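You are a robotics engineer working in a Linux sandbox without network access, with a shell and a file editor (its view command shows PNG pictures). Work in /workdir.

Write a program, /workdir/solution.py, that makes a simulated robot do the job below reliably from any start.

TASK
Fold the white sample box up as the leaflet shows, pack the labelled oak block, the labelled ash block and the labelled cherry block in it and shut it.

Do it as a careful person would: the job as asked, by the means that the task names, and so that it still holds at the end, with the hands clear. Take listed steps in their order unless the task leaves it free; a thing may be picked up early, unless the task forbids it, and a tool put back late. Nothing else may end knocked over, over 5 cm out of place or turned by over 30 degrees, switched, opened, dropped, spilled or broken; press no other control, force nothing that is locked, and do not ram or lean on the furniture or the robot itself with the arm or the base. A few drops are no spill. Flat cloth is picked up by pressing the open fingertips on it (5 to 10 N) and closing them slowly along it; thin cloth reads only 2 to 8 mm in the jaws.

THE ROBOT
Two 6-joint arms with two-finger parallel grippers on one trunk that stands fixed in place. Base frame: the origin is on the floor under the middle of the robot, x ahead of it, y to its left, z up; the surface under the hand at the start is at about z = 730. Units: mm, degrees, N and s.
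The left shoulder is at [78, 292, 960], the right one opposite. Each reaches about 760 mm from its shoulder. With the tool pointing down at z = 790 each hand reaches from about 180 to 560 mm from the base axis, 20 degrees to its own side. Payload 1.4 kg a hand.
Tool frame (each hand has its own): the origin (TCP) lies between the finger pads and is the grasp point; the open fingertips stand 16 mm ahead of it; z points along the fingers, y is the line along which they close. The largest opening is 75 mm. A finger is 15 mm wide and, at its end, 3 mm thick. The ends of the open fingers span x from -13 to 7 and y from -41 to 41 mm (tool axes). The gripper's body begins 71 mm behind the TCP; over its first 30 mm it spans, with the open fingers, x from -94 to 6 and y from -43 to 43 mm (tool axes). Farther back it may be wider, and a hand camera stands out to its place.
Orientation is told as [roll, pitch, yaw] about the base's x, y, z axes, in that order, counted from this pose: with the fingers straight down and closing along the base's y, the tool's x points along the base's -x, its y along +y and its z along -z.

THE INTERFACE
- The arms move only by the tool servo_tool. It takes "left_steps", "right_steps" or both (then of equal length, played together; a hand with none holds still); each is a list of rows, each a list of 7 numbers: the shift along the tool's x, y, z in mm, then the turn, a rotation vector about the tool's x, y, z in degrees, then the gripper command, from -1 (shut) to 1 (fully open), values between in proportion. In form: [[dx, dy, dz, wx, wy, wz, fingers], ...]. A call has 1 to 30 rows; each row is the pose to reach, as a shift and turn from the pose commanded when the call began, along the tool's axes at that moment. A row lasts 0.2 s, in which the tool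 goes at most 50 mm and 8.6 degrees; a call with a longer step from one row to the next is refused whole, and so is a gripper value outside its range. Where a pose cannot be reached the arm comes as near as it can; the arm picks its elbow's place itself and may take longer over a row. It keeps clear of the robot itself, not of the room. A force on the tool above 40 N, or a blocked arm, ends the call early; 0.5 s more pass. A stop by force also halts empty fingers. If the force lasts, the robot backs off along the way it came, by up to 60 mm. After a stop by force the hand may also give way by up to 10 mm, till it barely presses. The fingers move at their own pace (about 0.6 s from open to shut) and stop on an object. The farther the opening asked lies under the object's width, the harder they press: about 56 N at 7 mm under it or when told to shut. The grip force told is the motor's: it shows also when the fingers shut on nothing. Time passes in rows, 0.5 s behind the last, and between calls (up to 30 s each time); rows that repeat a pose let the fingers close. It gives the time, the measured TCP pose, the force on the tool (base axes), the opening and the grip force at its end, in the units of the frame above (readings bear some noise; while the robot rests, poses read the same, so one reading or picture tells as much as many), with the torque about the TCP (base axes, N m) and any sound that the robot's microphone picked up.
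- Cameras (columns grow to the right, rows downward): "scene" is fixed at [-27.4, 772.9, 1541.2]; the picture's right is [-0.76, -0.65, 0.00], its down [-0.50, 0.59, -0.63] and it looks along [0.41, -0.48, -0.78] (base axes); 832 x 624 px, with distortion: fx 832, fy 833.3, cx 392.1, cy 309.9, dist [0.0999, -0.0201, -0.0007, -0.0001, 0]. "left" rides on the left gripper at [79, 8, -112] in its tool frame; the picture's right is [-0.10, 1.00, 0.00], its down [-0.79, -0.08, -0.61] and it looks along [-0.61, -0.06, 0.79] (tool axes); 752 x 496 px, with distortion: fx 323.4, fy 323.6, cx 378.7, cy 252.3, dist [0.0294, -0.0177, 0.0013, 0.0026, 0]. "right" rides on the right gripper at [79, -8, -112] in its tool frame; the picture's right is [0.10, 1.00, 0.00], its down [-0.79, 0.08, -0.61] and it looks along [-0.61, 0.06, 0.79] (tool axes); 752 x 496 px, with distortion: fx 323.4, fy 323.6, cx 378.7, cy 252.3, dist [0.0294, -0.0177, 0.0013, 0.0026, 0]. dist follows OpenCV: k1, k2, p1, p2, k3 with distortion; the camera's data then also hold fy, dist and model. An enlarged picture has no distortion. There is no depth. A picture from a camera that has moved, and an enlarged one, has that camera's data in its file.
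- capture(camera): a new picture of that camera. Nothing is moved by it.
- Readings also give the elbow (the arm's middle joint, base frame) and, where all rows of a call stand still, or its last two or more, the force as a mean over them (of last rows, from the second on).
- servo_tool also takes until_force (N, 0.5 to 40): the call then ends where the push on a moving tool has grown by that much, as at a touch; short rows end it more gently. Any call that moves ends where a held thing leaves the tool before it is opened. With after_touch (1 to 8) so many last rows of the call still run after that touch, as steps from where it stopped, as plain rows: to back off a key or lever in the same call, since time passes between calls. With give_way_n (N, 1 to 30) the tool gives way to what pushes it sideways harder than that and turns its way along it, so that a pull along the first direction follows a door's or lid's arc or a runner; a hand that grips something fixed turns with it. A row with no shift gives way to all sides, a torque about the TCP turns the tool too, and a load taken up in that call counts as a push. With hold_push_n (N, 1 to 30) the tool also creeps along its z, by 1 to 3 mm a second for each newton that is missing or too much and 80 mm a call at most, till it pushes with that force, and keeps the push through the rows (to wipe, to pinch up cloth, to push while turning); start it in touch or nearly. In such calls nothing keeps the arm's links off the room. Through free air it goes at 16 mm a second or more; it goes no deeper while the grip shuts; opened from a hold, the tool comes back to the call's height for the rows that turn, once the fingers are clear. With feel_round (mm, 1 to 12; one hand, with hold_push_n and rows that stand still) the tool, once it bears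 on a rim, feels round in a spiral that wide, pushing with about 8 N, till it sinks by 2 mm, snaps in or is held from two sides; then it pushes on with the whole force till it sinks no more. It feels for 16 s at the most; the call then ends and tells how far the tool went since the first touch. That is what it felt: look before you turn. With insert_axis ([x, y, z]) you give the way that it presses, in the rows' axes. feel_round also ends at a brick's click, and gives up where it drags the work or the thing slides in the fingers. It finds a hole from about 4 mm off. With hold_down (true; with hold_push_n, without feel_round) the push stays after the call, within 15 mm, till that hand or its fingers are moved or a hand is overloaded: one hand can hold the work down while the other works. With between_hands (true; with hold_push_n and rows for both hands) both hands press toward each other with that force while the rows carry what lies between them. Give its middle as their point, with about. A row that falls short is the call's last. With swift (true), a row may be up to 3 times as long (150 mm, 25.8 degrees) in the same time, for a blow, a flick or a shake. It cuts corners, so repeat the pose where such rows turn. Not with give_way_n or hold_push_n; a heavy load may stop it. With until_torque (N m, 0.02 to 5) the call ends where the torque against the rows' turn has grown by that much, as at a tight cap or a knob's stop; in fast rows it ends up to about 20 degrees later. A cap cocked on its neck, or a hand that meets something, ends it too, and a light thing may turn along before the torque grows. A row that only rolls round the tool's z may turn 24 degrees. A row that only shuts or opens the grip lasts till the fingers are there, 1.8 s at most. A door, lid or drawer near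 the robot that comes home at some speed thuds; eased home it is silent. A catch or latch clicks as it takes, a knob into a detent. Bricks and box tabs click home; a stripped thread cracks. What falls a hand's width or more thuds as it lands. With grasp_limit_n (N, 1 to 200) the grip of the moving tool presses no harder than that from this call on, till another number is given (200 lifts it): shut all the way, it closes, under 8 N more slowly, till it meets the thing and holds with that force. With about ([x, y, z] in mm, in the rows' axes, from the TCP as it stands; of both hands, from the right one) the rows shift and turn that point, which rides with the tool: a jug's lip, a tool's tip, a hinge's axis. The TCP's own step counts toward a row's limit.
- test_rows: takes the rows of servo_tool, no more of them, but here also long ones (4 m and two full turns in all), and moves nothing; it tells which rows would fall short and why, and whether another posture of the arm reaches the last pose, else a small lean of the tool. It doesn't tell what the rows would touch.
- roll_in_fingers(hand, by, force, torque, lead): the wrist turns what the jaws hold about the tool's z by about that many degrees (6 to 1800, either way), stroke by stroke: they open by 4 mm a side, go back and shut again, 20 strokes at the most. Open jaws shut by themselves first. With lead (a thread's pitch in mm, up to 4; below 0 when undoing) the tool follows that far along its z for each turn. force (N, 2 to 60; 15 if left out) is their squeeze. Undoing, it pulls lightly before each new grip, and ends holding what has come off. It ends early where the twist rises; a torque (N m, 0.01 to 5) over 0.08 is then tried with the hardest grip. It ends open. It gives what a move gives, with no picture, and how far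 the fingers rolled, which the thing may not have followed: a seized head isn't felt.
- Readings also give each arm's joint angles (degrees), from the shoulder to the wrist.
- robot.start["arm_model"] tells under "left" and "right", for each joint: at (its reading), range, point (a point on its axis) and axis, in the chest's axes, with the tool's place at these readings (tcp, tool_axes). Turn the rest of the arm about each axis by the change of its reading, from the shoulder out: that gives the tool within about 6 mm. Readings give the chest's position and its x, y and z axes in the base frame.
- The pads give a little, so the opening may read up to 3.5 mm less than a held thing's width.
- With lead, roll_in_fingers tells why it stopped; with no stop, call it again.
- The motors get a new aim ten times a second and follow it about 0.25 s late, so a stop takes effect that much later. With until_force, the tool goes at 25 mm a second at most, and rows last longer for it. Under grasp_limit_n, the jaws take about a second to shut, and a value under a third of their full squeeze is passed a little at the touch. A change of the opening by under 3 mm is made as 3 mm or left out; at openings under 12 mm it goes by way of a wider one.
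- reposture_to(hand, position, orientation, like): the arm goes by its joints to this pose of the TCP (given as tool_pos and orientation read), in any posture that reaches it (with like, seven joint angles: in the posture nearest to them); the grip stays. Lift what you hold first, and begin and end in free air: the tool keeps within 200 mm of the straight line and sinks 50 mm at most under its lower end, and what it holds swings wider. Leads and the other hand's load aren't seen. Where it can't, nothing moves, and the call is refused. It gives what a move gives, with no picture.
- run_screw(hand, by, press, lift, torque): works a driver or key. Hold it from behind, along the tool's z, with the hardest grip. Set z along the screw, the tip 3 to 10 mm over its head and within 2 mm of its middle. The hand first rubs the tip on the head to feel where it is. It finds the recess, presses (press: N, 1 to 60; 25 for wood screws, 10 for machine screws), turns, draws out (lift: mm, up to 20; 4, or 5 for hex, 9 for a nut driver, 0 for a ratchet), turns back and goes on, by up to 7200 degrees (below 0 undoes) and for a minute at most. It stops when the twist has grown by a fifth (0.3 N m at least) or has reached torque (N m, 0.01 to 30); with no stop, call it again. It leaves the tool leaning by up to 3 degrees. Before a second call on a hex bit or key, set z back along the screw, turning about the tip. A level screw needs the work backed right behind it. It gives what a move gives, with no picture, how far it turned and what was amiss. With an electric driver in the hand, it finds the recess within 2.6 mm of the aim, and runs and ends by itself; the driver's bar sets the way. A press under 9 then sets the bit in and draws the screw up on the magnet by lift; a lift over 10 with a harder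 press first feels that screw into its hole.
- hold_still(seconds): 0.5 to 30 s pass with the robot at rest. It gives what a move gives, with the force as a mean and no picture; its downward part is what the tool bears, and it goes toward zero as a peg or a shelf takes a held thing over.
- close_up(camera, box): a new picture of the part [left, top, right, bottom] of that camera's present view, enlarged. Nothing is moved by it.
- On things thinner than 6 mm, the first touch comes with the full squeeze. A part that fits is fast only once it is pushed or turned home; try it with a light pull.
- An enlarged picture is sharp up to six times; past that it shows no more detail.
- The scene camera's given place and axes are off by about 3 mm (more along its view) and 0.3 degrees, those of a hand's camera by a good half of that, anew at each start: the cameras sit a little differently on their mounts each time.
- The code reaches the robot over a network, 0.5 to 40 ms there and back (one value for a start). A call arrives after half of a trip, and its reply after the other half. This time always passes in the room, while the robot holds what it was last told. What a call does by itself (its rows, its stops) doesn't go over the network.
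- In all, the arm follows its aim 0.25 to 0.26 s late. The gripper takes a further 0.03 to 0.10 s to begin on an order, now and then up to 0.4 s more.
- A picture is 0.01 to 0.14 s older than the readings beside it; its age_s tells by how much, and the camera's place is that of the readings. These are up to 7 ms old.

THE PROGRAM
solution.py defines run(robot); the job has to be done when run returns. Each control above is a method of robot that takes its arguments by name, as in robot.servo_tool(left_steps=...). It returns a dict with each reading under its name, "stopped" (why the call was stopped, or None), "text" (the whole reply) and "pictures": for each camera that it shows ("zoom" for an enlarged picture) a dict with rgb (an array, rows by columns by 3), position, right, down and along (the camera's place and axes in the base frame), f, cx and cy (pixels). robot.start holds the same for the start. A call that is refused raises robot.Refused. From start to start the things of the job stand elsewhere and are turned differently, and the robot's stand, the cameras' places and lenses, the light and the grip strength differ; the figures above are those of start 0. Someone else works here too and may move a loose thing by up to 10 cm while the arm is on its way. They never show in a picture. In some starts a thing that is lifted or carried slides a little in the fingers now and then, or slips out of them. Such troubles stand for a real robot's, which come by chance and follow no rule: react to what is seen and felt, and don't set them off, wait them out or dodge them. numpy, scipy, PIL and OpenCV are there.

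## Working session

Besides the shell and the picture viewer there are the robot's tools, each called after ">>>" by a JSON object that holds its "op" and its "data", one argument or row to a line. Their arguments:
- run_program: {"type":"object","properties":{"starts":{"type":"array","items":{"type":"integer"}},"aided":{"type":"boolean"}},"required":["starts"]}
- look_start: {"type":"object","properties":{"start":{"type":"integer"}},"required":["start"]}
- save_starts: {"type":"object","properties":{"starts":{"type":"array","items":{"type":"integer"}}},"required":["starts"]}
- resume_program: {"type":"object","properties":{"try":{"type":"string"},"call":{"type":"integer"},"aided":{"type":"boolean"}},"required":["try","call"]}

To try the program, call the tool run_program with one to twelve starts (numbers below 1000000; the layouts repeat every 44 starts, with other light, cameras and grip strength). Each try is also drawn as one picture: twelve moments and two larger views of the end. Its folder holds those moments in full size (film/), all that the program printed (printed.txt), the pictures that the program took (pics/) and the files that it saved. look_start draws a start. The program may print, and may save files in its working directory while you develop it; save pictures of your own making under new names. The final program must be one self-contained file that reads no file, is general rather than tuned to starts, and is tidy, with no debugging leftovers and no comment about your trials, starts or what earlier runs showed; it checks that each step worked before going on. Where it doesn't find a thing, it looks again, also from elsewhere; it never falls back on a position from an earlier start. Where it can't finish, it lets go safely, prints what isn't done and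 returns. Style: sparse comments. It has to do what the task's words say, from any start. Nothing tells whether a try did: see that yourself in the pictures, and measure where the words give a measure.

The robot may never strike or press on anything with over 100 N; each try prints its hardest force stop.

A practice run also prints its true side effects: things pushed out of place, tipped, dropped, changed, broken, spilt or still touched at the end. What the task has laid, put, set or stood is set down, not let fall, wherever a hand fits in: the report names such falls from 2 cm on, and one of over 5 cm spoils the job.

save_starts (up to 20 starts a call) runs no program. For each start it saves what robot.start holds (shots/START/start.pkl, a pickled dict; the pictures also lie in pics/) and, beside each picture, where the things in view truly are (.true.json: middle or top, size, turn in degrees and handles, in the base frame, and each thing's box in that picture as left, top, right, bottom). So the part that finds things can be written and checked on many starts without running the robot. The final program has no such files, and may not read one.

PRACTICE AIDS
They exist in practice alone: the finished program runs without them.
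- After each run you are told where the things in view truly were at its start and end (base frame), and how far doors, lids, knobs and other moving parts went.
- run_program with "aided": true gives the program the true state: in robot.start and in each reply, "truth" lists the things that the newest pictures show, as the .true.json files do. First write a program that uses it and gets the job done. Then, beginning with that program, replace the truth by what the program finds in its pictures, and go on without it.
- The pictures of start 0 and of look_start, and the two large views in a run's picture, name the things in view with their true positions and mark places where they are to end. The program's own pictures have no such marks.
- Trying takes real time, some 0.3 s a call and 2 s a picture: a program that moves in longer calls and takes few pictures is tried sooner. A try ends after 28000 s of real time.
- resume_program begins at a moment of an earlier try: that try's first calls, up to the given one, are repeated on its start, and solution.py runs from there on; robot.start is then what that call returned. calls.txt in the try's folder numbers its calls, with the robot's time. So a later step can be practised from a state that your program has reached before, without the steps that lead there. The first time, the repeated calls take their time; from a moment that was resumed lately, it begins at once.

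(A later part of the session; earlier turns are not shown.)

```bash
cd /workdir && ls && wc -l src/*.py
```

```text
__pycache__
exp
old
pics
runs
shots
solution.py
src
start0
tools
view
  346 src/core.py
   69 src/dbg.py
   94 src/dev0.py
   39 src/dev1.py
  355 src/fold.py
   99 src/model.py
  255 src/place.py
  142 src/plan.py
 1399 total
```

```bash
cd /workdir && cat src/core.py src/model.py
```

```text
"""Folds the sample box, packs the three blocks in it and shuts it."""
import re
from collections import namedtuple

import cv2
import numpy as np
from scipy.ndimage import map_coordinates
from scipy.optimize import least_squares
from scipy.spatial.distance import cdist

TABLE = 730.0
UP = np.array([0.0, 0.0, 1.0])
NONE = np.zeros(3)


class Trouble(Exception):
    """A step that could not be done."""


class NoWay(Trouble):
    """No clear way was found."""


# ---------------------------------------------------------------- geometry

def vec(*values):
    return np.array(values, float)


def unit(v):
    return np.asarray(v, float) / np.linalg.norm(v)


def rv(degrees):
    return cv2.Rodrigues(np.radians(np.asarray(degrees, float)))[0]


def turn_of(R):
    w = vec(R[2, 1] - R[1, 2], R[0, 2] - R[2, 0], R[1, 0] - R[0, 1]) / 2
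    sine, cosine = np.linalg.norm(w), (np.trace(R) - 1) / 2
    if cosine < -0.99:
        return np.degrees(cv2.Rodrigues(np.ascontiguousarray(R))[0].ravel())
    return np.degrees(w * (np.arctan2(sine, cosine) / sine if sine > 1e-9 else 1.0))


def T(R=np.eye(3), p=NONE):
    M = np.eye(4)
    M[:3, :3] = R
    M[:3, 3] = p
    return M


def inv(M):
    return T(M[:3, :3].T, -M[:3, :3].T @ M[:3, 3])


def apply(M, points):
    return np.asarray(points, float) @ M[:3, :3].T + M[:3, 3]


def about(point, degrees):
    R = rv(degrees)
    return T(R, point - R @ point)


def squared(R):
    U, _, V = np.linalg.svd(R)
    return U @ V


def blend(A, B, share):
    R = A[:3, :3] @ rv(turn_of(A[:3, :3].T @ B[:3, :3]) * share)
    return T(R, A[:3, 3] + (B[:3, 3] - A[:3, 3]) * share)


def gap(A, B):
    return np.linalg.norm(B[:3, 3] - A[:3, 3]), np.linalg.norm(turn_of(A[:3, :3].T @ B[:3, :3]))


def flat_pose(x, y, yaw, z=TABLE):
    return T(rv([0, 0, yaw]), [x, y, z])


def yaw_of(M):
    return np.degrees(np.arctan2(M[1, 0], M[0, 0]))


def wrap(angle, period=360.0):
    return (angle + period / 2) % period - period / 2


def cos(degrees):
    return np.cos(np.radians(degrees))


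def sin(degrees):
    return np.sin(np.radians(degrees))


# ---------------------------------------------------------------- the arms

DOWN = np.diag([-1.0, 1.0, -1.0])
TIP = vec(1.5, 0, 16)
JOINTS = [0, 1, 3, 4, 5, 6]
STIFFNESS = np.radians([80, 80, 80, 10, 10, 10])  # N m per degree
FRICTION = vec(0.25, 1.0, 0.6, 0.5, 0.48, 0.42)  # degrees of lag
GIVE = 0.16  # mm per N that the readings don't show

# A pose of the tool, the force it is to exert at the tool point `at`, and its opening.
Aim = namedtuple('Aim', 'pose force at opening', defaults=(NONE, TIP, None))


def stacked(aims):
    return Aim(*(np.array(column, float) for column in zip(*aims)))


def moved(frame, aim):
    return aim._replace(pose=frame @ aim.pose, force=aim.force @ frame[:3, :3].T)


def lifted(aim, height):
    return aim._replace(pose=T(p=UP * height) @ aim.pose, force=NONE)


def pressing(aim, press, sideways=NONE):
    return aim._replace(pose=T(p=-UP * GIVE * press) @ aim.pose, force=sideways - press * UP)


def placed(point, R, at=TIP):
    return T(R, np.asarray(point, float) - R @ at)


def leaning(heading, lean):
    """Fingers level with each other, pointing down and by `lean` toward the heading."""
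    return rv([0, 0, heading]) @ rv([0, -lean, 0]) @ DOWN


def sole(lean):
    return vec(1.5 + 5.5 * np.clip(lean / 5, -1, 1), 0, 16)


class Kinematics:
    def __init__(self, model, chest):
        self.axes = np.array([unit(a) for a in np.array(model['axis'])[JOINTS]])
        self.points = p = np.array(model['point'])[JOINTS] + chest
        self.zero = np.array(model['at'])[JOINTS]
        self.limits = np.array(model['range'], float)[JOINTS]
        self.tool = T(squared(np.array(model['tool_axes']).T), np.array(model['tcp']) + chest)
        wrist = p[5] + self.axes[5] * ((p[4] - p[5]) @ self.axes[5])
        self.wrist = apply(inv(self.tool), wrist)
        self.lengths = np.linalg.norm([p[2] - p[1], p[3] - p[2], wrist - p[3]], axis=1)
        self.neck = np.linalg.norm((p[1] - p[0])[:2])
        shapes = self.shape(self.pose(self.zero + np.eye(7, 6, -1)))[0]
        self.signs = np.sign(np.diag(shapes[1:] - shapes[0]))
        self.origin = self.zero - self.signs * shapes[0]

    def chain(self, q):
        """The tool's pose, and each joint's axis and a point on it; q may hold many postures."""
        M, axes, points = np.broadcast_to(np.eye(4), q.shape[:-1] + (4, 4)), [], []
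        for axis, point, angle in zip(self.axes, self.points, (q - self.zero).T):
            axes.append(M[..., :3, :3] @ axis)
            points.append(M[..., :3, :3] @ point + M[..., :3, 3])
            K = np.zeros((4, 4))
            K[:3] = np.c_[np.cross(np.eye(3), axis), np.cross(point, axis)]
            M = M @ (np.eye(4) + np.multiply.outer(sin(angle), K) + np.multiply.outer(1 - cos(angle), K @ K))
        return M @ self.tool, np.stack(axes, -2), np.stack(points, -2)

    def pose(self, q):
        return self.chain(q)[0]

    def torques(self, q, force, at):
        M, axes, points = self.chain(q)
        point = (M[..., :3, :3] @ at[..., None])[..., 0] + M[..., :3, 3]
        return (np.cross(axes, point[..., None, :] - points) * force[..., None, :]).sum(-1) / 1000

    def shape(self, poses):
        """For many poses at once: the links' angles, the reach left, and shoulder, elbow and wrist points."""
        upper, fore, hand = self.lengths
        x, z = poses[:, :3, 0], poses[:, :3, 2]
        wrist = poses[:, :3, :3] @ self.wrist + poses[:, :3, 3]
        heading = np.arctan2(*(wrist - self.points[0])[:, 1::-1].T)
        out = np.c_[np.cos(heading), np.sin(heading), 0 * heading]

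        def ray(rise):
            return out * np.cos(rise)[:, None] + UP * np.sin(rise)[:, None]
        shoulder = vec(*self.points[0][:2], self.points[1][2]) + self.neck * out
        pitch = np.arctan2((z * out).sum(1), -z[:, 2]) - np.pi / 2
        knuckle = wrist - hand * ray(pitch)
        d = knuckle - shoulder
        span = np.linalg.norm(d, axis=1)
        rise = np.arctan2(d[:, 2], (d * out).sum(1)) + np.arccos(
            np.clip((upper ** 2 + span ** 2 - fore ** 2) / (2 * upper * span), -1, 1))
        bend = np.arccos(np.clip((span ** 2 - upper ** 2 - fore ** 2) / (2 * upper * fore), -1, 1))
        across = ray(pitch + np.pi / 2)
        sway = np.arcsin(np.clip((z * np.cross(UP, out)).sum(1), -1, 1))
        roll = np.arctan2((np.cross(x, across) * z).sum(1), -(x * across).sum(1))
        angles = np.degrees(np.c_[heading, rise, bend, rise - bend - pitch, sway, roll])
        return angles, upper + fore - span, (shoulder, shoulder + upper * ray(rise), knuckle, wrist, across)

    def inverse(self, poses):
        """Joint angles for each pose, and the degrees left to the nearest limit."""
        angles, reach, _ = self.shape(poses)
        q = self.origin + self.signs * angles
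        slack = np.minimum(q - self.limits[:, 0], self.limits[:, 1] - q).min(1)
        return q, np.minimum(slack, reach / 2 - 1)


class Arm:
    """Plans in true coordinates and makes up for joint offsets, friction and softness."""

    def __init__(self, cell, hand):
        start = cell.robot.start
        self.cell, self.hand = cell, hand
        self.kin = Kinematics(start['arm_model'][hand], vec(0, 0, round(start['chest position'][2])))
        self.offset, self.bias, self.lag = np.zeros(6), vec(0, 0, -0.3, 0, 0, 0), FRICTION.copy()
        self.opening, self.adrift = self.read('opening'), False
        self.rest, self.brace = vec(-15, -5, 95, 70, 90, 0), None
        self.restart()

    def read(self, name):
        return self.cell.reply[f'{self.hand}_{name}']

    def joints(self):
        return np.array(self.read('joint angles'))[JOINTS]

    def read_pose(self):
        roll, pitch, yaw = self.read('orientation')
        return T(rv([0, 0, yaw]) @ rv([0, pitch, 0]) @ rv([roll, 0, 0]) @ DOWN, self.read('tool_pos'))

    def restart(self):
        self.sent, self.q = self.read_pose(), self.joints()
        self.side, self.torque, self.force = np.zeros(6), np.zeros(6), NONE

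    def pose(self):
        return self.kin.pose(self.joints() + self.offset)

    def goal(self):
        return self.kin.pose(self.q + self.offset)

    def command(self, q, torque):
        self.side = np.clip(self.side + (q - self.q) / 0.05, -1, 1)
        self.q, self.torque = q, torque
        row = {self: (self.kin.pose(q + self.bias + self.lag * self.side + torque / STIFFNESS), self.opening)}
        if self.brace:
            arm, hold = self.brace
            row.update(arm.command(arm.q, arm.kin.torques(arm.q, hold.force - self.force * (0.5, 0.5, 0), hold.at)))
        return row

    def solve(self, pose):
        (q,), (slack,) = self.kin.inverse(pose[None])
        if slack < -4:
            raise Trouble('a pose is out of the %s arm\'s reach' % self.hand)
        return q - self.offset

    def row(self, aim):
        q, self.force = self.solve(aim.pose), aim.force
        return self.command(q, self.kin.torques(q, aim.force, aim.at))

    def move(self, *aims, step=30.0, turn=6.0, hold=0, ease=False, **options):
        """Goes through the aims in straight lines."""
        rows = []
        for aim in aims:
            self.solve(aim.pose)
        for aim in aims:
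            A, B, torque, force = self.goal() @ T(p=aim.at), aim.pose @ T(p=aim.at), self.torque, self.force
            change = np.abs(self.kin.torques(self.q, aim.force, aim.at) - torque).max()
            count = int(np.ceil(max(*np.divide(gap(A, B), (step, turn)), change / 0.7, 1.0) - 0.01))
            self.opening = self.opening if aim.opening is None else aim.opening
            shares = np.arange(1, count + 1) / count
            if ease and aim is aims[-1]:
                shares = np.r_[shares[:-1], 1 - vec(0.45, 0.15, 0.03, 0) / count]
            for share in shares:
                q = self.kin.inverse((blend(A, B, share) @ T(p=-aim.at))[None])[0][0] - self.offset
                self.force = force + share * (aim.force - force)
                rows.append(self.command(q, torque + share * (self.kin.torques(q, aim.force, aim.at) - torque)))
        self.send(rows + rows[-1:] * hold, **options)

    def follow(self, aims, limit=8.0, gain=0.7, **options):
        """Goes from aim to aim against a load, adding what force it takes to stay on the way."""
        extra = NONE
        for aim in aims:
            self.move(aim._replace(force=aim.force + extra), **options)
            levers = self.kin.torques(self.q, np.eye(3), aim.at)
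            give = levers / STIFFNESS @ levers.T * np.radians(1000) + GIVE * np.eye(3)
            extra = extra + gain * np.linalg.solve(give, apply(aim.pose, aim.at) - apply(self.pose(), aim.at))
            extra = extra * min(1, limit / np.linalg.norm(extra))
            self.cell.spy(self, extra, aim.at)  #D

    def swing(self, *stops, pace=7.0):
        rows = []
        for q in stops:
            start = self.q
            count = int(np.ceil(max(np.abs((q - start) / [0.8, 0.8, 1, 1, 1, 1.2]).max() / pace, 1)))
            rows += [self.command(start + (q - start) * (i + 1) / count, np.zeros(6)) for i in range(count)]
        self.send(rows)

    def grip(self, opening, hold=0, **options):
        self.opening = opening
        self.send([self.command(self.q, self.torque)] * (1 + hold), **options)

    def settle(self, within=1.5):
        """In free air, corrects what the readings say is left of the way."""
        for _ in range(2):
            shift, turn = gap(self.pose() @ T(p=TIP), self.goal() @ T(p=TIP))
            if shift < within and turn < 0.4 * within:
                return
            error = np.clip(self.q - self.joints(), -1.2, 1.2)
            before = self.bias + self.lag * self.side
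            self.side = np.where(np.abs(error) > 0.25, np.sign(error), self.side)
            self.bias = np.clip(self.bias + 0.5 * error, -1.2, 1.2)
            after = self.bias + self.lag * self.side
            self.send([{self: (self.kin.pose(self.q + before + (after - before) * share), self.opening)}
                       for share in (0.55, 0.8, 0.93, 1.0)])

    def send(self, rows, **options):
        """Each row tells the pose to command and the opening, for this arm and for one that braces it."""
        steps, last = [], {arm: arm.sent for arm in rows[0]}
        for row in rows:
            count = int(max(max(np.divide(gap(last[arm], row[arm][0]), (49.0, 8.4))) for arm in row)) + 1
            steps += [{arm: (blend(last[arm], pose, (i + 1) / count), opening) for arm, (pose, opening) in row.items()}
                      for i in range(count)]
            last = {arm: row[arm][0] for arm in row}
        for first in range(0, len(steps), 30):
            tables = {}
            for arm in last:
                back, table = inv(arm.sent), tables.setdefault(arm.hand + '_steps', [])
                for arm.sent, opening in (step[arm] for step in steps[first:first + 30]):
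                    D = back @ arm.sent
                    table.append([float(x) for x in (*D[:3, 3], *turn_of(D[:3, :3]), opening / 37.5 - 1)])
            reply = self.cell.reply = self.cell.robot.servo_tool(**tables, **options)
            short = [float(mm) + 4 * float(degrees)
                     for mm, degrees in re.findall(r'short by ([\d.]+) mm and ([\d.]+) degrees', reply['text'])]
            for arm in last:
                arm.adrift |= bool(short or reply['stopped'])
            if reply['stopped'] or max(short, default=0) > 12:
                for arm in last:
                    arm.restart()
                raise Trouble('the %s arm was stopped' % self.hand)

    def anchor(self):
        """In free air after a stop: commands a known pose, from which the rows count again."""
        R = self.sent[:3, :3] @ DOWN
        angles = np.degrees([np.arctan2(R[2, 1], R[2, 2]), -np.arcsin(R[2, 0]), np.arctan2(R[1, 0], R[0, 0])])
        self.cell.reply = self.cell.robot.reposture_to(hand=self.hand, position=self.sent[:3, 3].tolist(),
                                                       orientation=angles.tolist(), like=list(self.read('joint angles')))
        self.adrift = False

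# ---------------------------------------------------------------- the blank
# Box axes: u across the box, v from its front toward the lid, w up from the table.

CARD = 3.0


def mirrored(points):
    return points + [(-u, v) for u, v in points[::-1]]


def make_panels():
    """name: (parent, point on the crease, crease axis, outline, outline edges that are creases)"""
    panels = {
        'base': (None, None, None, mirrored([(96.5, -86.5), (96.5, 86.5)]), range(4)),
        'front': ('base', (0, -86.5), (-1, 0), mirrored([(97.5, -134.7), (97.5, -86.5)]), (1, 3)),
        'top': ('front', (0, -134.7), (-1, 0), mirrored([(93.2, -141.4), (93.2, -134.7)]), (1, 3)),
        'inner': ('top', (0, -141.4), (-1, 0),
                  mirrored([(35.0, -186.0), (37.0, -189.2), (68.2, -189.2), (70.2, -186.0), (90.3, -186.0),
                            (93.0, -141.4)]), (5,)),
        'back': ('base', (0, 86.5), (1, 0), mirrored([(96.2, 86.5), (96.2, 134.7)]), (1, 3)),
        'lid': ('back', (0, 134.7), (1, 0), mirrored([(92.2, 134.7), (92.2, 297.2)]), range(4)),
        'tuck': ('lid', (0, 297.2), (1, 0), mirrored([(86.7, 297.2), (75.3, 336.3)]), (3,)),
    }
    for tag, s in (('+', 1), ('-', -1)):
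        def half(points):
            return [(s * u, v) for u, v in points]
        panels['side' + tag] = ('base', (s * 96.5, 0), (0, -s),
                                half([(96.5, -83.2), (143.5, -83.2), (143.5, 83.2), (96.5, 83.2)]), (0, 2, 3))
        panels['front ear' + tag] = ('side' + tag, (0, -83.2), (-1, 0),
                                     half([(99.6, -83.2), (99.6, -142.2), (131.8, -142.2), (141.8, -122.0),
                                           (141.8, -83.2)]), (4,))
        panels['back ear' + tag] = ('side' + tag, (0, 83.2), (1, 0),
                                    half([(99.6, 83.2), (99.6, 138.3), (132.0, 138.3), (141.8, 118.3),
                                          (141.8, 83.2)]), (4,))
        panels['wing' + tag] = ('lid', (s * 92.2, 0), (0, -s),
                                half([(92.2, 140.7), (99.5, 142.0), (107.0, 147.3), (115.3, 156.5),
                                      (123.5, 169.3), (131.7, 185.3), (131.7, 274.5), (92.2, 290.2)]), (7,))
    return panels


PANELS = make_panels()
CREASES = [name for name in PANELS if name != 'base']
SLOTS = [[(s * 34.4, -77.2), (s * 70.8, -77.2), (s * 70.8, -81.7), (s * 34.4, -81.7)] for s in (1, -1)]


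def panel_frames(angles):
    """For each panel, the motion that takes its place in the flat blank to its folded place."""
    frames = {'base': np.eye(4)}
    for name in CREASES:
        parent, point, axis = PANELS[name][:3]
        p = np.array([*point, CARD / 2])
        R = rv(np.array([*axis, 0.0]) * angles.get(name, 0.0))
        frames[name] = frames[parent] @ T(R, p - R @ p)
    return frames


def edge_samples(spacing=5.0):
    """Points on the cut edges of the flat blank, their outward normals and their panels."""
    points, normals, owners = [], [], []
    outlines = [(name, p[3], p[4], 1) for name, p in PANELS.items()] + [('base', s, (1, 3), -1) for s in SLOTS]
    for name, outline, creases, sense in outlines:
        a = np.array(outline, float)
        b = np.roll(a, -1, 0)
        sense *= np.sign(np.sum(a[:, 0] * b[:, 1] - a[:, 1] * b[:, 0]))
        for i, (p, q) in enumerate(zip(a, b)):
            length = np.linalg.norm(q - p)
            if i in creases or length < 6:
                continue
            n = max(1, int(length / spacing))
            for t in (np.arange(n) + 1) / (n + 1):
                points.append(p + t * (q - p))
                normals.append(sense * np.array([q[1] - p[1], p[0] - q[0]]) / length)
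                owners.append(name)
    return np.array(points), np.array(normals), np.array(owners)


EDGE_POINTS, EDGE_NORMALS, EDGE_OWNERS = edge_samples()


def face_samples(spacing=12.0):
    samples = {}
    for name, panel in PANELS.items():
        outline = np.array(panel[3], np.float32)
        low, high = outline.min(0), outline.max(0)
        u, v = (np.linspace(a, b, int((b - a) / spacing) + 2) for a, b in zip(low, high))
        samples[name] = np.array([(x, y, CARD / 2) for x in u for y in v
                                  if cv2.pointPolygonTest(outline, (float(x), float(y)), True) > -2])
    return samples


FACE_POINTS = face_samples()


def card_points(angles, names=PANELS, above=8.0):
    """Points of the panels that stand up from the table, in box axes."""
    frames = panel_frames(angles)
    points = np.concatenate([apply(frames[name], FACE_POINTS[name]) for name in names])
    return np.r_[points[points[:, 2] > above], [(0, 0, -500)]]
```

```bash
cd /workdir && cat src/plan.py src/place.py
```

```text
# ---------------------------------------------------------------- keeping clear

# Balls in tool axes (x, y, z, radius); a finger's y counts outward from its pad.
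FINGER = np.array([(1.5, 1, 10, 6), (-3, 3, -3, 9), (-3, 4, -20, 11), (-22, 4, -14, 9), (-5, 9, -42, 14),
                   (-42, 7, -36, 13), (-30, 12, -56, 15), (-66, 10, -52, 13), (-89, 14, -64, 15), (-44, 12, -74, 15)])
HOUSING = np.array([(x, y, -75, 22) for x in (-10, -44, -78) for y in (-24, 24)]
                   + [(-44, 0, z, 33) for z in (-112, -145, -175)]
                   + [(5, 0, -122, 13), (32, 0, -122, 12), (58, 0, -122, 12), (87, 0, -123, 19)])
HAND = np.r_[FINGER, FINGER * vec(1, -1, 1, 1), HOUSING][:, :3]
SPREAD = np.outer(np.repeat([0.5, -0.5, 0], [len(FINGER), len(FINGER), len(HOUSING)]), [0, 1, 0])
RADII = np.r_[FINGER[:, 3], FINGER[:, 3], HOUSING[:, 3], 34, 36, 36, 44, 42, 42, 42, 42, 46, 42, 42]
TIPS = [0, 1, len(FINGER), len(FINGER) + 1]
PLATFORM = vec(-300, -440, 795), vec(175, 440, 868)


def balls(arm, poses, opening):
    """Centres of the balls that cover the arm, for each pose."""
    own = HAND + np.multiply.outer(opening, SPREAD)
    shoulder, elbow, knuckle, wrist, across = arm.kin.shape(poses)[2]
    links = ([wrist + 74 * across, (2 * wrist + knuckle) / 3 + 66 * across, (2 * wrist + knuckle) / 3 - 10 * across]
             + [knuckle + (elbow - knuckle) * k for k in np.linspace(0, 1, 6)]
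             + [elbow + (shoulder - elbow) * k for k in (0.25, 0.5)])
    return np.concatenate([own @ poses[:, :3, :3].transpose(0, 2, 1) + poses[:, None, :3, 3], np.stack(links, 1)], 1)


def outside(points, low, high):
    d = np.maximum(low - points, points - high)
    return np.linalg.norm(np.maximum(d, 0), axis=-1) + np.minimum(d.max(-1), 0)


def apart(centres, points, radii=0.0):
    """For each set of balls, its distance from the points."""
    return ((cdist(centres.reshape(-1, 3), points) - radii).min(1).reshape(len(centres), -1) - RADII).min(1)


def body_room(arm, centres):
    """How far the balls are from the robot's platform, and the hand from its own shoulder and upper arm."""
    hand, shoulder = centres[:, :len(HAND)], arm.kin.points[0] * (1, 1, 0)
    own = np.concatenate([centres[:, -2:], np.broadcast_to(shoulder + np.outer((890, 960), UP), (len(centres), 2, 3))], 1)
    near = np.linalg.norm(hand[:, :, None] - own[:, None], axis=-1) - RADII[:len(HAND), None] - (42, 42, 58, 70)
    return np.minimum((outside(centres, *PLATFORM) - RADII).min(1), near.min((1, 2)))


def room(cell, arm, poses, opening):
    """For each pose, how far the arm is from its limits and from the fixed things."""
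    centres = balls(arm, poses, opening)
    margins = [2 * arm.kin.inverse(poses)[1], body_room(arm, centres),
               np.delete(centres[..., 2] - RADII - TABLE, TIPS, 1).min(1) * 3]
    for frame, low, high in cell.obstacles.values():
        margins.append((outside(apply(inv(frame), centres), low, high) - RADII).min(1))
    return np.min(margins, 0)


def loaded(cell, arm, aims):
    """Room for the stacked aims and for the poses commanded to exert their forces, and how far those lead."""
    q = arm.kin.inverse(aims.pose)[0] - arm.offset
    led = arm.kin.pose(q + arm.kin.torques(q, aims.force, aims.at) / STIFFNESS)
    centres = balls(arm, led, aims.opening)
    margin = np.min([room(cell, arm, aims.pose, aims.opening), 4 * arm.kin.inverse(led)[1] + 4, body_room(arm, centres)], 0)
    return margin, centres, np.linalg.norm(led[:, :3, 3] - aims.pose[:, :3, 3], axis=1)


def backed(pose, distance):
    return pose @ T(p=-UP * distance)


def raised(pose, height):
    return T(p=UP * max(0.0, TABLE + height - apply(pose, TIP)[2])) @ pose


def way_room(cell, arm, stops):
    """The least room on a way that goes by the joints from stop to stop."""
    q = np.concatenate([np.linspace(a, b, int(np.abs(b - a).max() / 3) + 2)[1:] for a, b in zip(stops, stops[1:])])
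    poses, other = arm.kin.pose(q + arm.offset), cell.other(arm)
    centres = balls(arm, poses, arm.opening)
    return min(room(cell, arm, poses, arm.opening).min(), apart(centres, cell.card()).min(),
               apart(centres, balls(other, other.pose()[None], other.opening)[0], RADII).min() - 8)


def travel(cell, arm, pose):
    """Through the air to the pose, by the shortest way that is clear."""
    def joints(M):
        (q,), (slack,) = arm.kin.inverse(M[None])
        return q - arm.offset if slack > -1 else None
    if arm.adrift:
        arm.anchor()
    here, end = arm.goal(), joints(pose)
    if end is None:
        raise Trouble('a pose is out of reach')
    ways = [[arm.q, end]]
    for height in (90, 140, 200):
        for a, b in ((raised(here, height), raised(pose, height)),
                     (backed(here, height - 50), backed(pose, height - 50))):
            stops = [q for q in (joints(a), joints(b)) if q is not None]
            ways += [[arm.q, *stops, end]]
    plain, dice = ways[1:], np.random.default_rng(0)
    for i in range(150):
        way = plain[i % len(plain)]
        middle = (way[1] + way[-2] + arm.rest * i / 75) / (2 + i / 75) + dice.normal(0, 8 + i / 8, 6)
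        if np.all(np.abs(middle - arm.kin.limits.mean(1)) < np.ptp(arm.kin.limits, axis=1) / 2 - 4):
            ways.append([way[0], way[1], middle, way[-2], way[-1]])
    enough = min(16.0, way_room(cell, arm, [end, end]) - 2, way_room(cell, arm, [arm.q, arm.q]) - 2)
    margins = []
    for i, way in enumerate(ways):
        margins.append(way_room(cell, arm, way))
        if max(margins) >= enough - i / 25:
            break
    if max(margins) < min(enough - 5, 0):
        raise NoWay('there is no clear way for the %s arm' % arm.hand)
    arm.swing(*ways[int(np.argmax(margins))][1:])


def retreat(cell, arm, distance):
    """Draws the hand back and up, as far as the arm can and by the line that has most room."""
    here, other = arm.goal(), cell.other(arm)
    others, options = balls(other, other.goal()[None], other.opening)[0], []
    for upward in (0.5, 0.0, 1.0):
        way = unit(upward * UP - (1 - upward) * here[:3, 2]) * distance
        poses = np.array([T(p=way * share) @ here for share in np.linspace(0, 1, 9)])
        margin = np.minimum(room(cell, arm, poses, arm.opening), apart(balls(arm, poses, arm.opening), others, RADII) - 4)
        count = np.argmax(np.r_[margin < min(margin[0], 2) - 1, True])
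        options.append((count, poses[count - 1]))
    arm.move(Aim(max(options, key=lambda option: option[0])[1]), step=15)


def park(cell, arm):
    if np.abs(arm.q - arm.rest).max() > 3:
        travel(cell, arm, arm.kin.pose(arm.rest + arm.offset))


def bring(cell, arm, aim):
    """To the aim, with the other arm sent to rest if it is in the way."""
    arm.opening = aim.opening
    other = cell.other(arm)
    if apart(balls(arm, aim.pose[None], aim.opening), balls(other, other.pose()[None], other.opening)[0], RADII) < 20:
        park(cell, other)
    try:
        travel(cell, arm, aim.pose)
    except NoWay:
        park(cell, other)
        travel(cell, arm, aim.pose)

# ---------------------------------------------------------------- placing and holding the box

Choice = namedtuple('Choice', 'score work holds')
HOLD_WIDTH, LONGEST_LEAD = 30.0, 102.0


class Work:
    """One way for one hand to do a job on the box. Its aims are in box axes."""
    cost = 0.0

    def __init__(self, cell, arm):
        self.cell, self.arm, self.fix = cell, arm, np.eye(4)

    def strain(self, spots):
        """What it costs to have the box held at these spots."""
        return 0.0

    def go(self, *aims, **options):
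        self.arm.move(*[moved(self.cell.box @ self.fix, aim) for aim in aims], **options)

    def follow(self, *aims):
        self.arm.follow([moved(self.cell.box @ self.fix, aim) for aim in aims], step=8)

    def come(self, aim):
        bring(self.cell, self.arm, moved(self.cell.box, aim))

    def stand(self, aim, press, sideways=NONE):
        self.go(lifted(aim, 8), step=15, ease=True)
        self.arm.settle()
        self.go(lifted(aim, 0), *(pressing(aim, n) for n in (2, 4, 8) if n < press), pressing(aim, press, sideways), step=3)

    def touch(self, aim, press=7.0):
        """Stands on the aim and takes its height from what is felt."""
        self.stand(aim, press)
        error = self.where(aim.at)[2] - apply(pressing(aim, press).pose, aim.at)[2]
        self.fix = T(p=UP * np.clip(error, -5, 5)) @ self.fix
        print('   touch', round(error, 1))  #D

    def step_off(self, aim, height):
        self.go(pressing(aim, 3), lifted(aim, 4), lifted(aim, height), step=15)

    def where(self, at):
        return apply(inv(self.cell.box @ self.fix) @ self.arm.pose(), at)


def footholds(spots, opening, leans=(-15, 0, 15, 25, 35, 42)):
    return [Aim(placed((*spot, CARD), leaning(heading, lean), sole(lean)), NONE, sole(lean), opening)
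            for spot in spots for heading in range(-180, 180, 15) for lean in leans]


def capped(margin):
    return np.minimum(margin, 25) + 0.05 * margin


class Holds:
    """The aims at which the other hand may press on the box while the work is at these points of its outline."""

    def __init__(self, aims, press, during=slice(None), card=None):
        self.aims, self.press, self.during, self.card = aims, press, during, card
        self.stack = stacked([pressing(aim, 1.0) for aim in aims])
        self.spots = np.array([apply(aim.pose, aim.at) for aim in aims])

    def reachable(self, cell, box, arm):
        aims = moved(box, self.stack._replace(force=self.stack.force * self.press))
        near = np.flatnonzero(arm.kin.inverse(aims.pose)[1] > 0)
        aims = Aim(*(column[near] for column in aims))
        press = self.press * np.minimum(1, LONGEST_LEAD / loaded(cell, arm, aims)[2])
        margin, led, _ = loaded(cell, arm, aims._replace(force=aims.force * press[:, None] / self.press))
        cost = 5 * np.arccos(-aims.pose[:, 2, 2].clip(-1, 1)) + 0.5 * (self.press - press)
        good = np.flatnonzero(margin > 0)
        return near[good], margin[good], cost[good], press[good], balls(arm, aims.pose[good], aims.opening[good]), led[good]

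    def best(self, reachable, work, own, ahead, card, ceiling, floor):
        index, margin, cost, press, centres, led = reachable
        best, own, ahead = (floor, None), own[self.during], ahead[self.during]
        if not len(index):
            return best
        points, radii = own.reshape(-1, 3), np.tile(RADII, len(own))
        margin = np.minimum(margin, apart(centres, points, radii) - 8)
        cost = cost + (work.strain(self.spots[index]) if self.card is None else 0)
        for i in np.argsort(cost - capped(margin))[:60]:
            if min(ceiling, capped(margin[i]) - cost[i]) <= best[0]:
                break
            m = min(margin[i], 2 * apart(centres[i:i + 1], card)[0],
                    apart(np.array([led[i], centres[i]]), np.r_[points, ahead.reshape(-1, 3)], np.tile(radii, 2)).min() - 4)
            if min(ceiling, capped(m) - cost[i]) > best[0]:
                best = min(ceiling, capped(m) - cost[i]), self.aims[index[i]]._replace(force=-UP * press[i])
        return best


def standing_on(spots, press):
    return Holds(footholds(spots, HOLD_WIDTH), press)


class Job:
    """The ways of doing one job, and what the other hand has to do meanwhile."""

    def __init__(self, cell, works, moving=(), sweep=(), *holds):
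        self.cell, self.works, self.holds = cell, works, holds
        self.outlines = {arm: stacked([aim for work in works if work.arm is arm for aim in work.outline()])
                         for arm in {work.arm for work in works}}
        self.still = card_points(cell.angles, [name for name in PANELS if name not in moving])
        self.swept = np.concatenate([self.still] + [card_points({**cell.angles, **angles}, moving) for angles in sweep])

    def rate_works(self, box):
        rated = []
        for arm, outline in self.outlines.items():
            works = [work for work in self.works if work.arm is arm]
            aims = moved(box, outline)
            margin, led, _ = loaded(self.cell, arm, aims)
            centres = balls(arm, aims.pose, aims.opening)
            margin = margin.reshape(len(works), -1).min(1)
            for work, m, own, ahead in zip(works, margin, np.split(centres, len(works)), np.split(led, len(works))):
                if m > 0:
                    m = min(m, 3 * apart(own, apply(box, self.still)).min() + 10)
                rated.append((capped(m) - work.cost, work, own, ahead))
        return sorted(rated, key=lambda item: -item[0])

    def rate(self, box, enough=-99.0):
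        best, reachable = Choice(enough, None, ()), {}
        for score, work, own, ahead in self.rate_works(box)[:16 * max(1, len(self.holds)) ** 2]:
            if score <= best.score:
                break
            other, chosen = self.cell.other(work.arm), []
            for holds in self.holds:
                if (holds, other) not in reachable:
                    reachable[holds, other] = holds.reachable(self.cell, box, other)
                card = apply(box, self.swept if holds.card is None else holds.card)
                score, hold = holds.best(reachable[holds, other], work, own, ahead, card, score, best.score)
                if hold is None:
                    break
                chosen.append(hold)
            else:
                best = Choice(score, work, chosen)
        return best


def fits(cell, box, points):
    """By how much the box at that place clears the leaflet and the board, and stays on the table."""
    points = apply(box, points)
    margins = [outside(apply(inv(frame), points), low, high).min() for frame, low, high in cell.obstacles.values()]
    return min(margins + [apply(box, (0, 50, 0))[0] - cell.table_edge - 50])


def better_place(cell, job, least):
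    """The nearest place for the box where the job has room to spare."""
    points = card_points(cell.angles, above=-9)[:-1:3]
    here = vec(*cell.box[:2, 3], yaw_of(cell.box))
    yaws = range(-36, 37, 9) if standing(cell) else here[2:]
    grid = np.array([(x, y, yaw) for x in range(330, 520, 15) for y in range(0, 300, 25) for yaw in yaws], float)
    grid = grid[np.argsort(np.linalg.norm((grid - here) * (1, 0.6, 2.2), axis=1))]
    best, tried = (least, None), []
    for place in grid:
        box = flat_pose(*place)
        margin = fits(cell, box, points)
        if margin < 12 or any(np.abs((place - p) / (16, 26, 10)).max() < 1 and s < -25 for p, s in tried):
            continue
        if min(fits(cell, blend(cell.box, box, share), points) for share in (0.33, 0.67)) < min(6, fits(cell, cell.box, points) - 3):
            continue
        score = job.rate(box).score
        tried.append((place, score))
        score = min(score, 1.3 * margin)
        if score > best[0]:
            best = (score, box)
        if best[1] is not None and best[0] > 21 - len(tried) / 12 or len(tried) > 200:
            break
    print('   searched', len(tried), round(best[0]), best[1] is not None and (best[1][:2, 3], round(yaw_of(best[1]))))  #D
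    return best[1]


def standing(cell):
    return [name for name in ('side+', 'side-') if cell.angles[name] > 50]


def best_handle(cell, handles, goal, ignored=()):
    """Of the aims at which a hand could move the box, the one with most room all the way."""
    stack = stacked(handles)
    card = apply(cell.box, card_points(cell.angles, [name for name in PANELS if name not in ignored]))
    cost, options = 20 - 20 * np.abs(stack.pose[:, 2, 2]), []
    for arm in cell.arms.values():
        margin = np.min([loaded(cell, arm, moved(blend(cell.box, goal, share), stack))[0] for share in (0, 0.5, 1)], 0)
        best = np.argsort(cost - capped(margin))[:40]
        clear = apart(balls(arm, cell.box @ stack.pose[best], stack.opening[best]), card)
        options += zip(capped(np.minimum(margin[best], 2 * clear)) - cost[best], [arm] * 40, best)
    score, arm, index = max(options, key=lambda option: option[0])
    return score, Work(cell, arm), handles[index]


def wall_handles(cell, name):
    side = np.sign(PANELS[name][1][0])
    return [Aim(placed((side * 96.5, v, 34), leaning(heading, lean), NONE), NONE, NONE, 44.0)
            for v in (-40, -20, 0, 20, 40) for heading in (90, -90) for lean in (-15, 0, 15, 30)]


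def carry(cell, goal, sides=None):
    """Takes the box by a standing side and slides it to the goal, or as far toward it as a hand can."""
    for share in (1.0, 0.6, 0.3):
        end = blend(cell.box, goal, share)
        score, hand, grasp = max((best_handle(cell, wall_handles(cell, name), end, [name]) for name in sides or standing(cell)),
                                 key=lambda option: option[0])
        if score > 2:
            break
    else:
        return slide(cell, goal)
    park(cell, cell.other(hand.arm))
    hand.come(lifted(grasp, 45))
    hand.go(lifted(grasp, 25), grasp, step=15, ease=True)
    hand.arm.grip(1.0, grasp_limit_n=20)
    print('   carry', hand.arm.hand, hand.arm.read('opening'), hand.arm.read('grasp_force'))  #D
    cell.box = end
    hand.go(grasp._replace(opening=1.0), step=15, turn=4, ease=True)
    hand.arm.settle()
    u = apply(grasp.pose, NONE)[0]
    upright = moved(about(vec(u, 0, 0), (0, -6 * np.sign(u), 0)), grasp)
    hand.go(upright._replace(opening=1.0), hold=1)
    hand.go(upright, hold=1)
    hand.go(lifted(grasp, 70), step=15)
    return hand.arm


def slide(cell, goal, press=8.0):
    """Shifts the box under two fingertips, which can't turn it."""
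    way = goal[:3, 3] - cell.box[:3, 3]
    end = T(p=1.15 * way) @ cell.box
    holds = footholds([(0, 0), (0, 40), (0, -30)], 70, (0, 15, 25, 35))
    score, hand, hold = best_handle(cell, holds, end)
    if score < -3:
        raise Trouble('the box is out of reach')
    park(cell, cell.other(hand.arm))
    hand.come(lifted(hold, 30))
    hand.stand(hold, press)
    cell.box = end
    hand.go(pressing(hold, press, 0.35 * press * way / max(np.linalg.norm(way), 6) @ end[:3, :3]), step=12, hold=1)
    hand.step_off(hold, 60)
    cell.box = T(p=-0.15 * way) @ end
    return hand.arm


def arrange(cell, job, least=8.0):
    """How to do the job; the box is slid elsewhere first if the arms have too little room."""
    for _ in range(4):
        choice = job.rate(cell.box)
        if choice.score >= least:
            break
        goal = better_place(cell, job, choice.score + 3)
        if goal is None:
            break
        cell.check((carry if standing(cell) else slide)(cell, goal))
    else:
        choice = job.rate(cell.box)
    if choice.score < -4:
        raise Trouble('the arms have no room at the box')
    tell(cell, choice)  #D
    return choice
```

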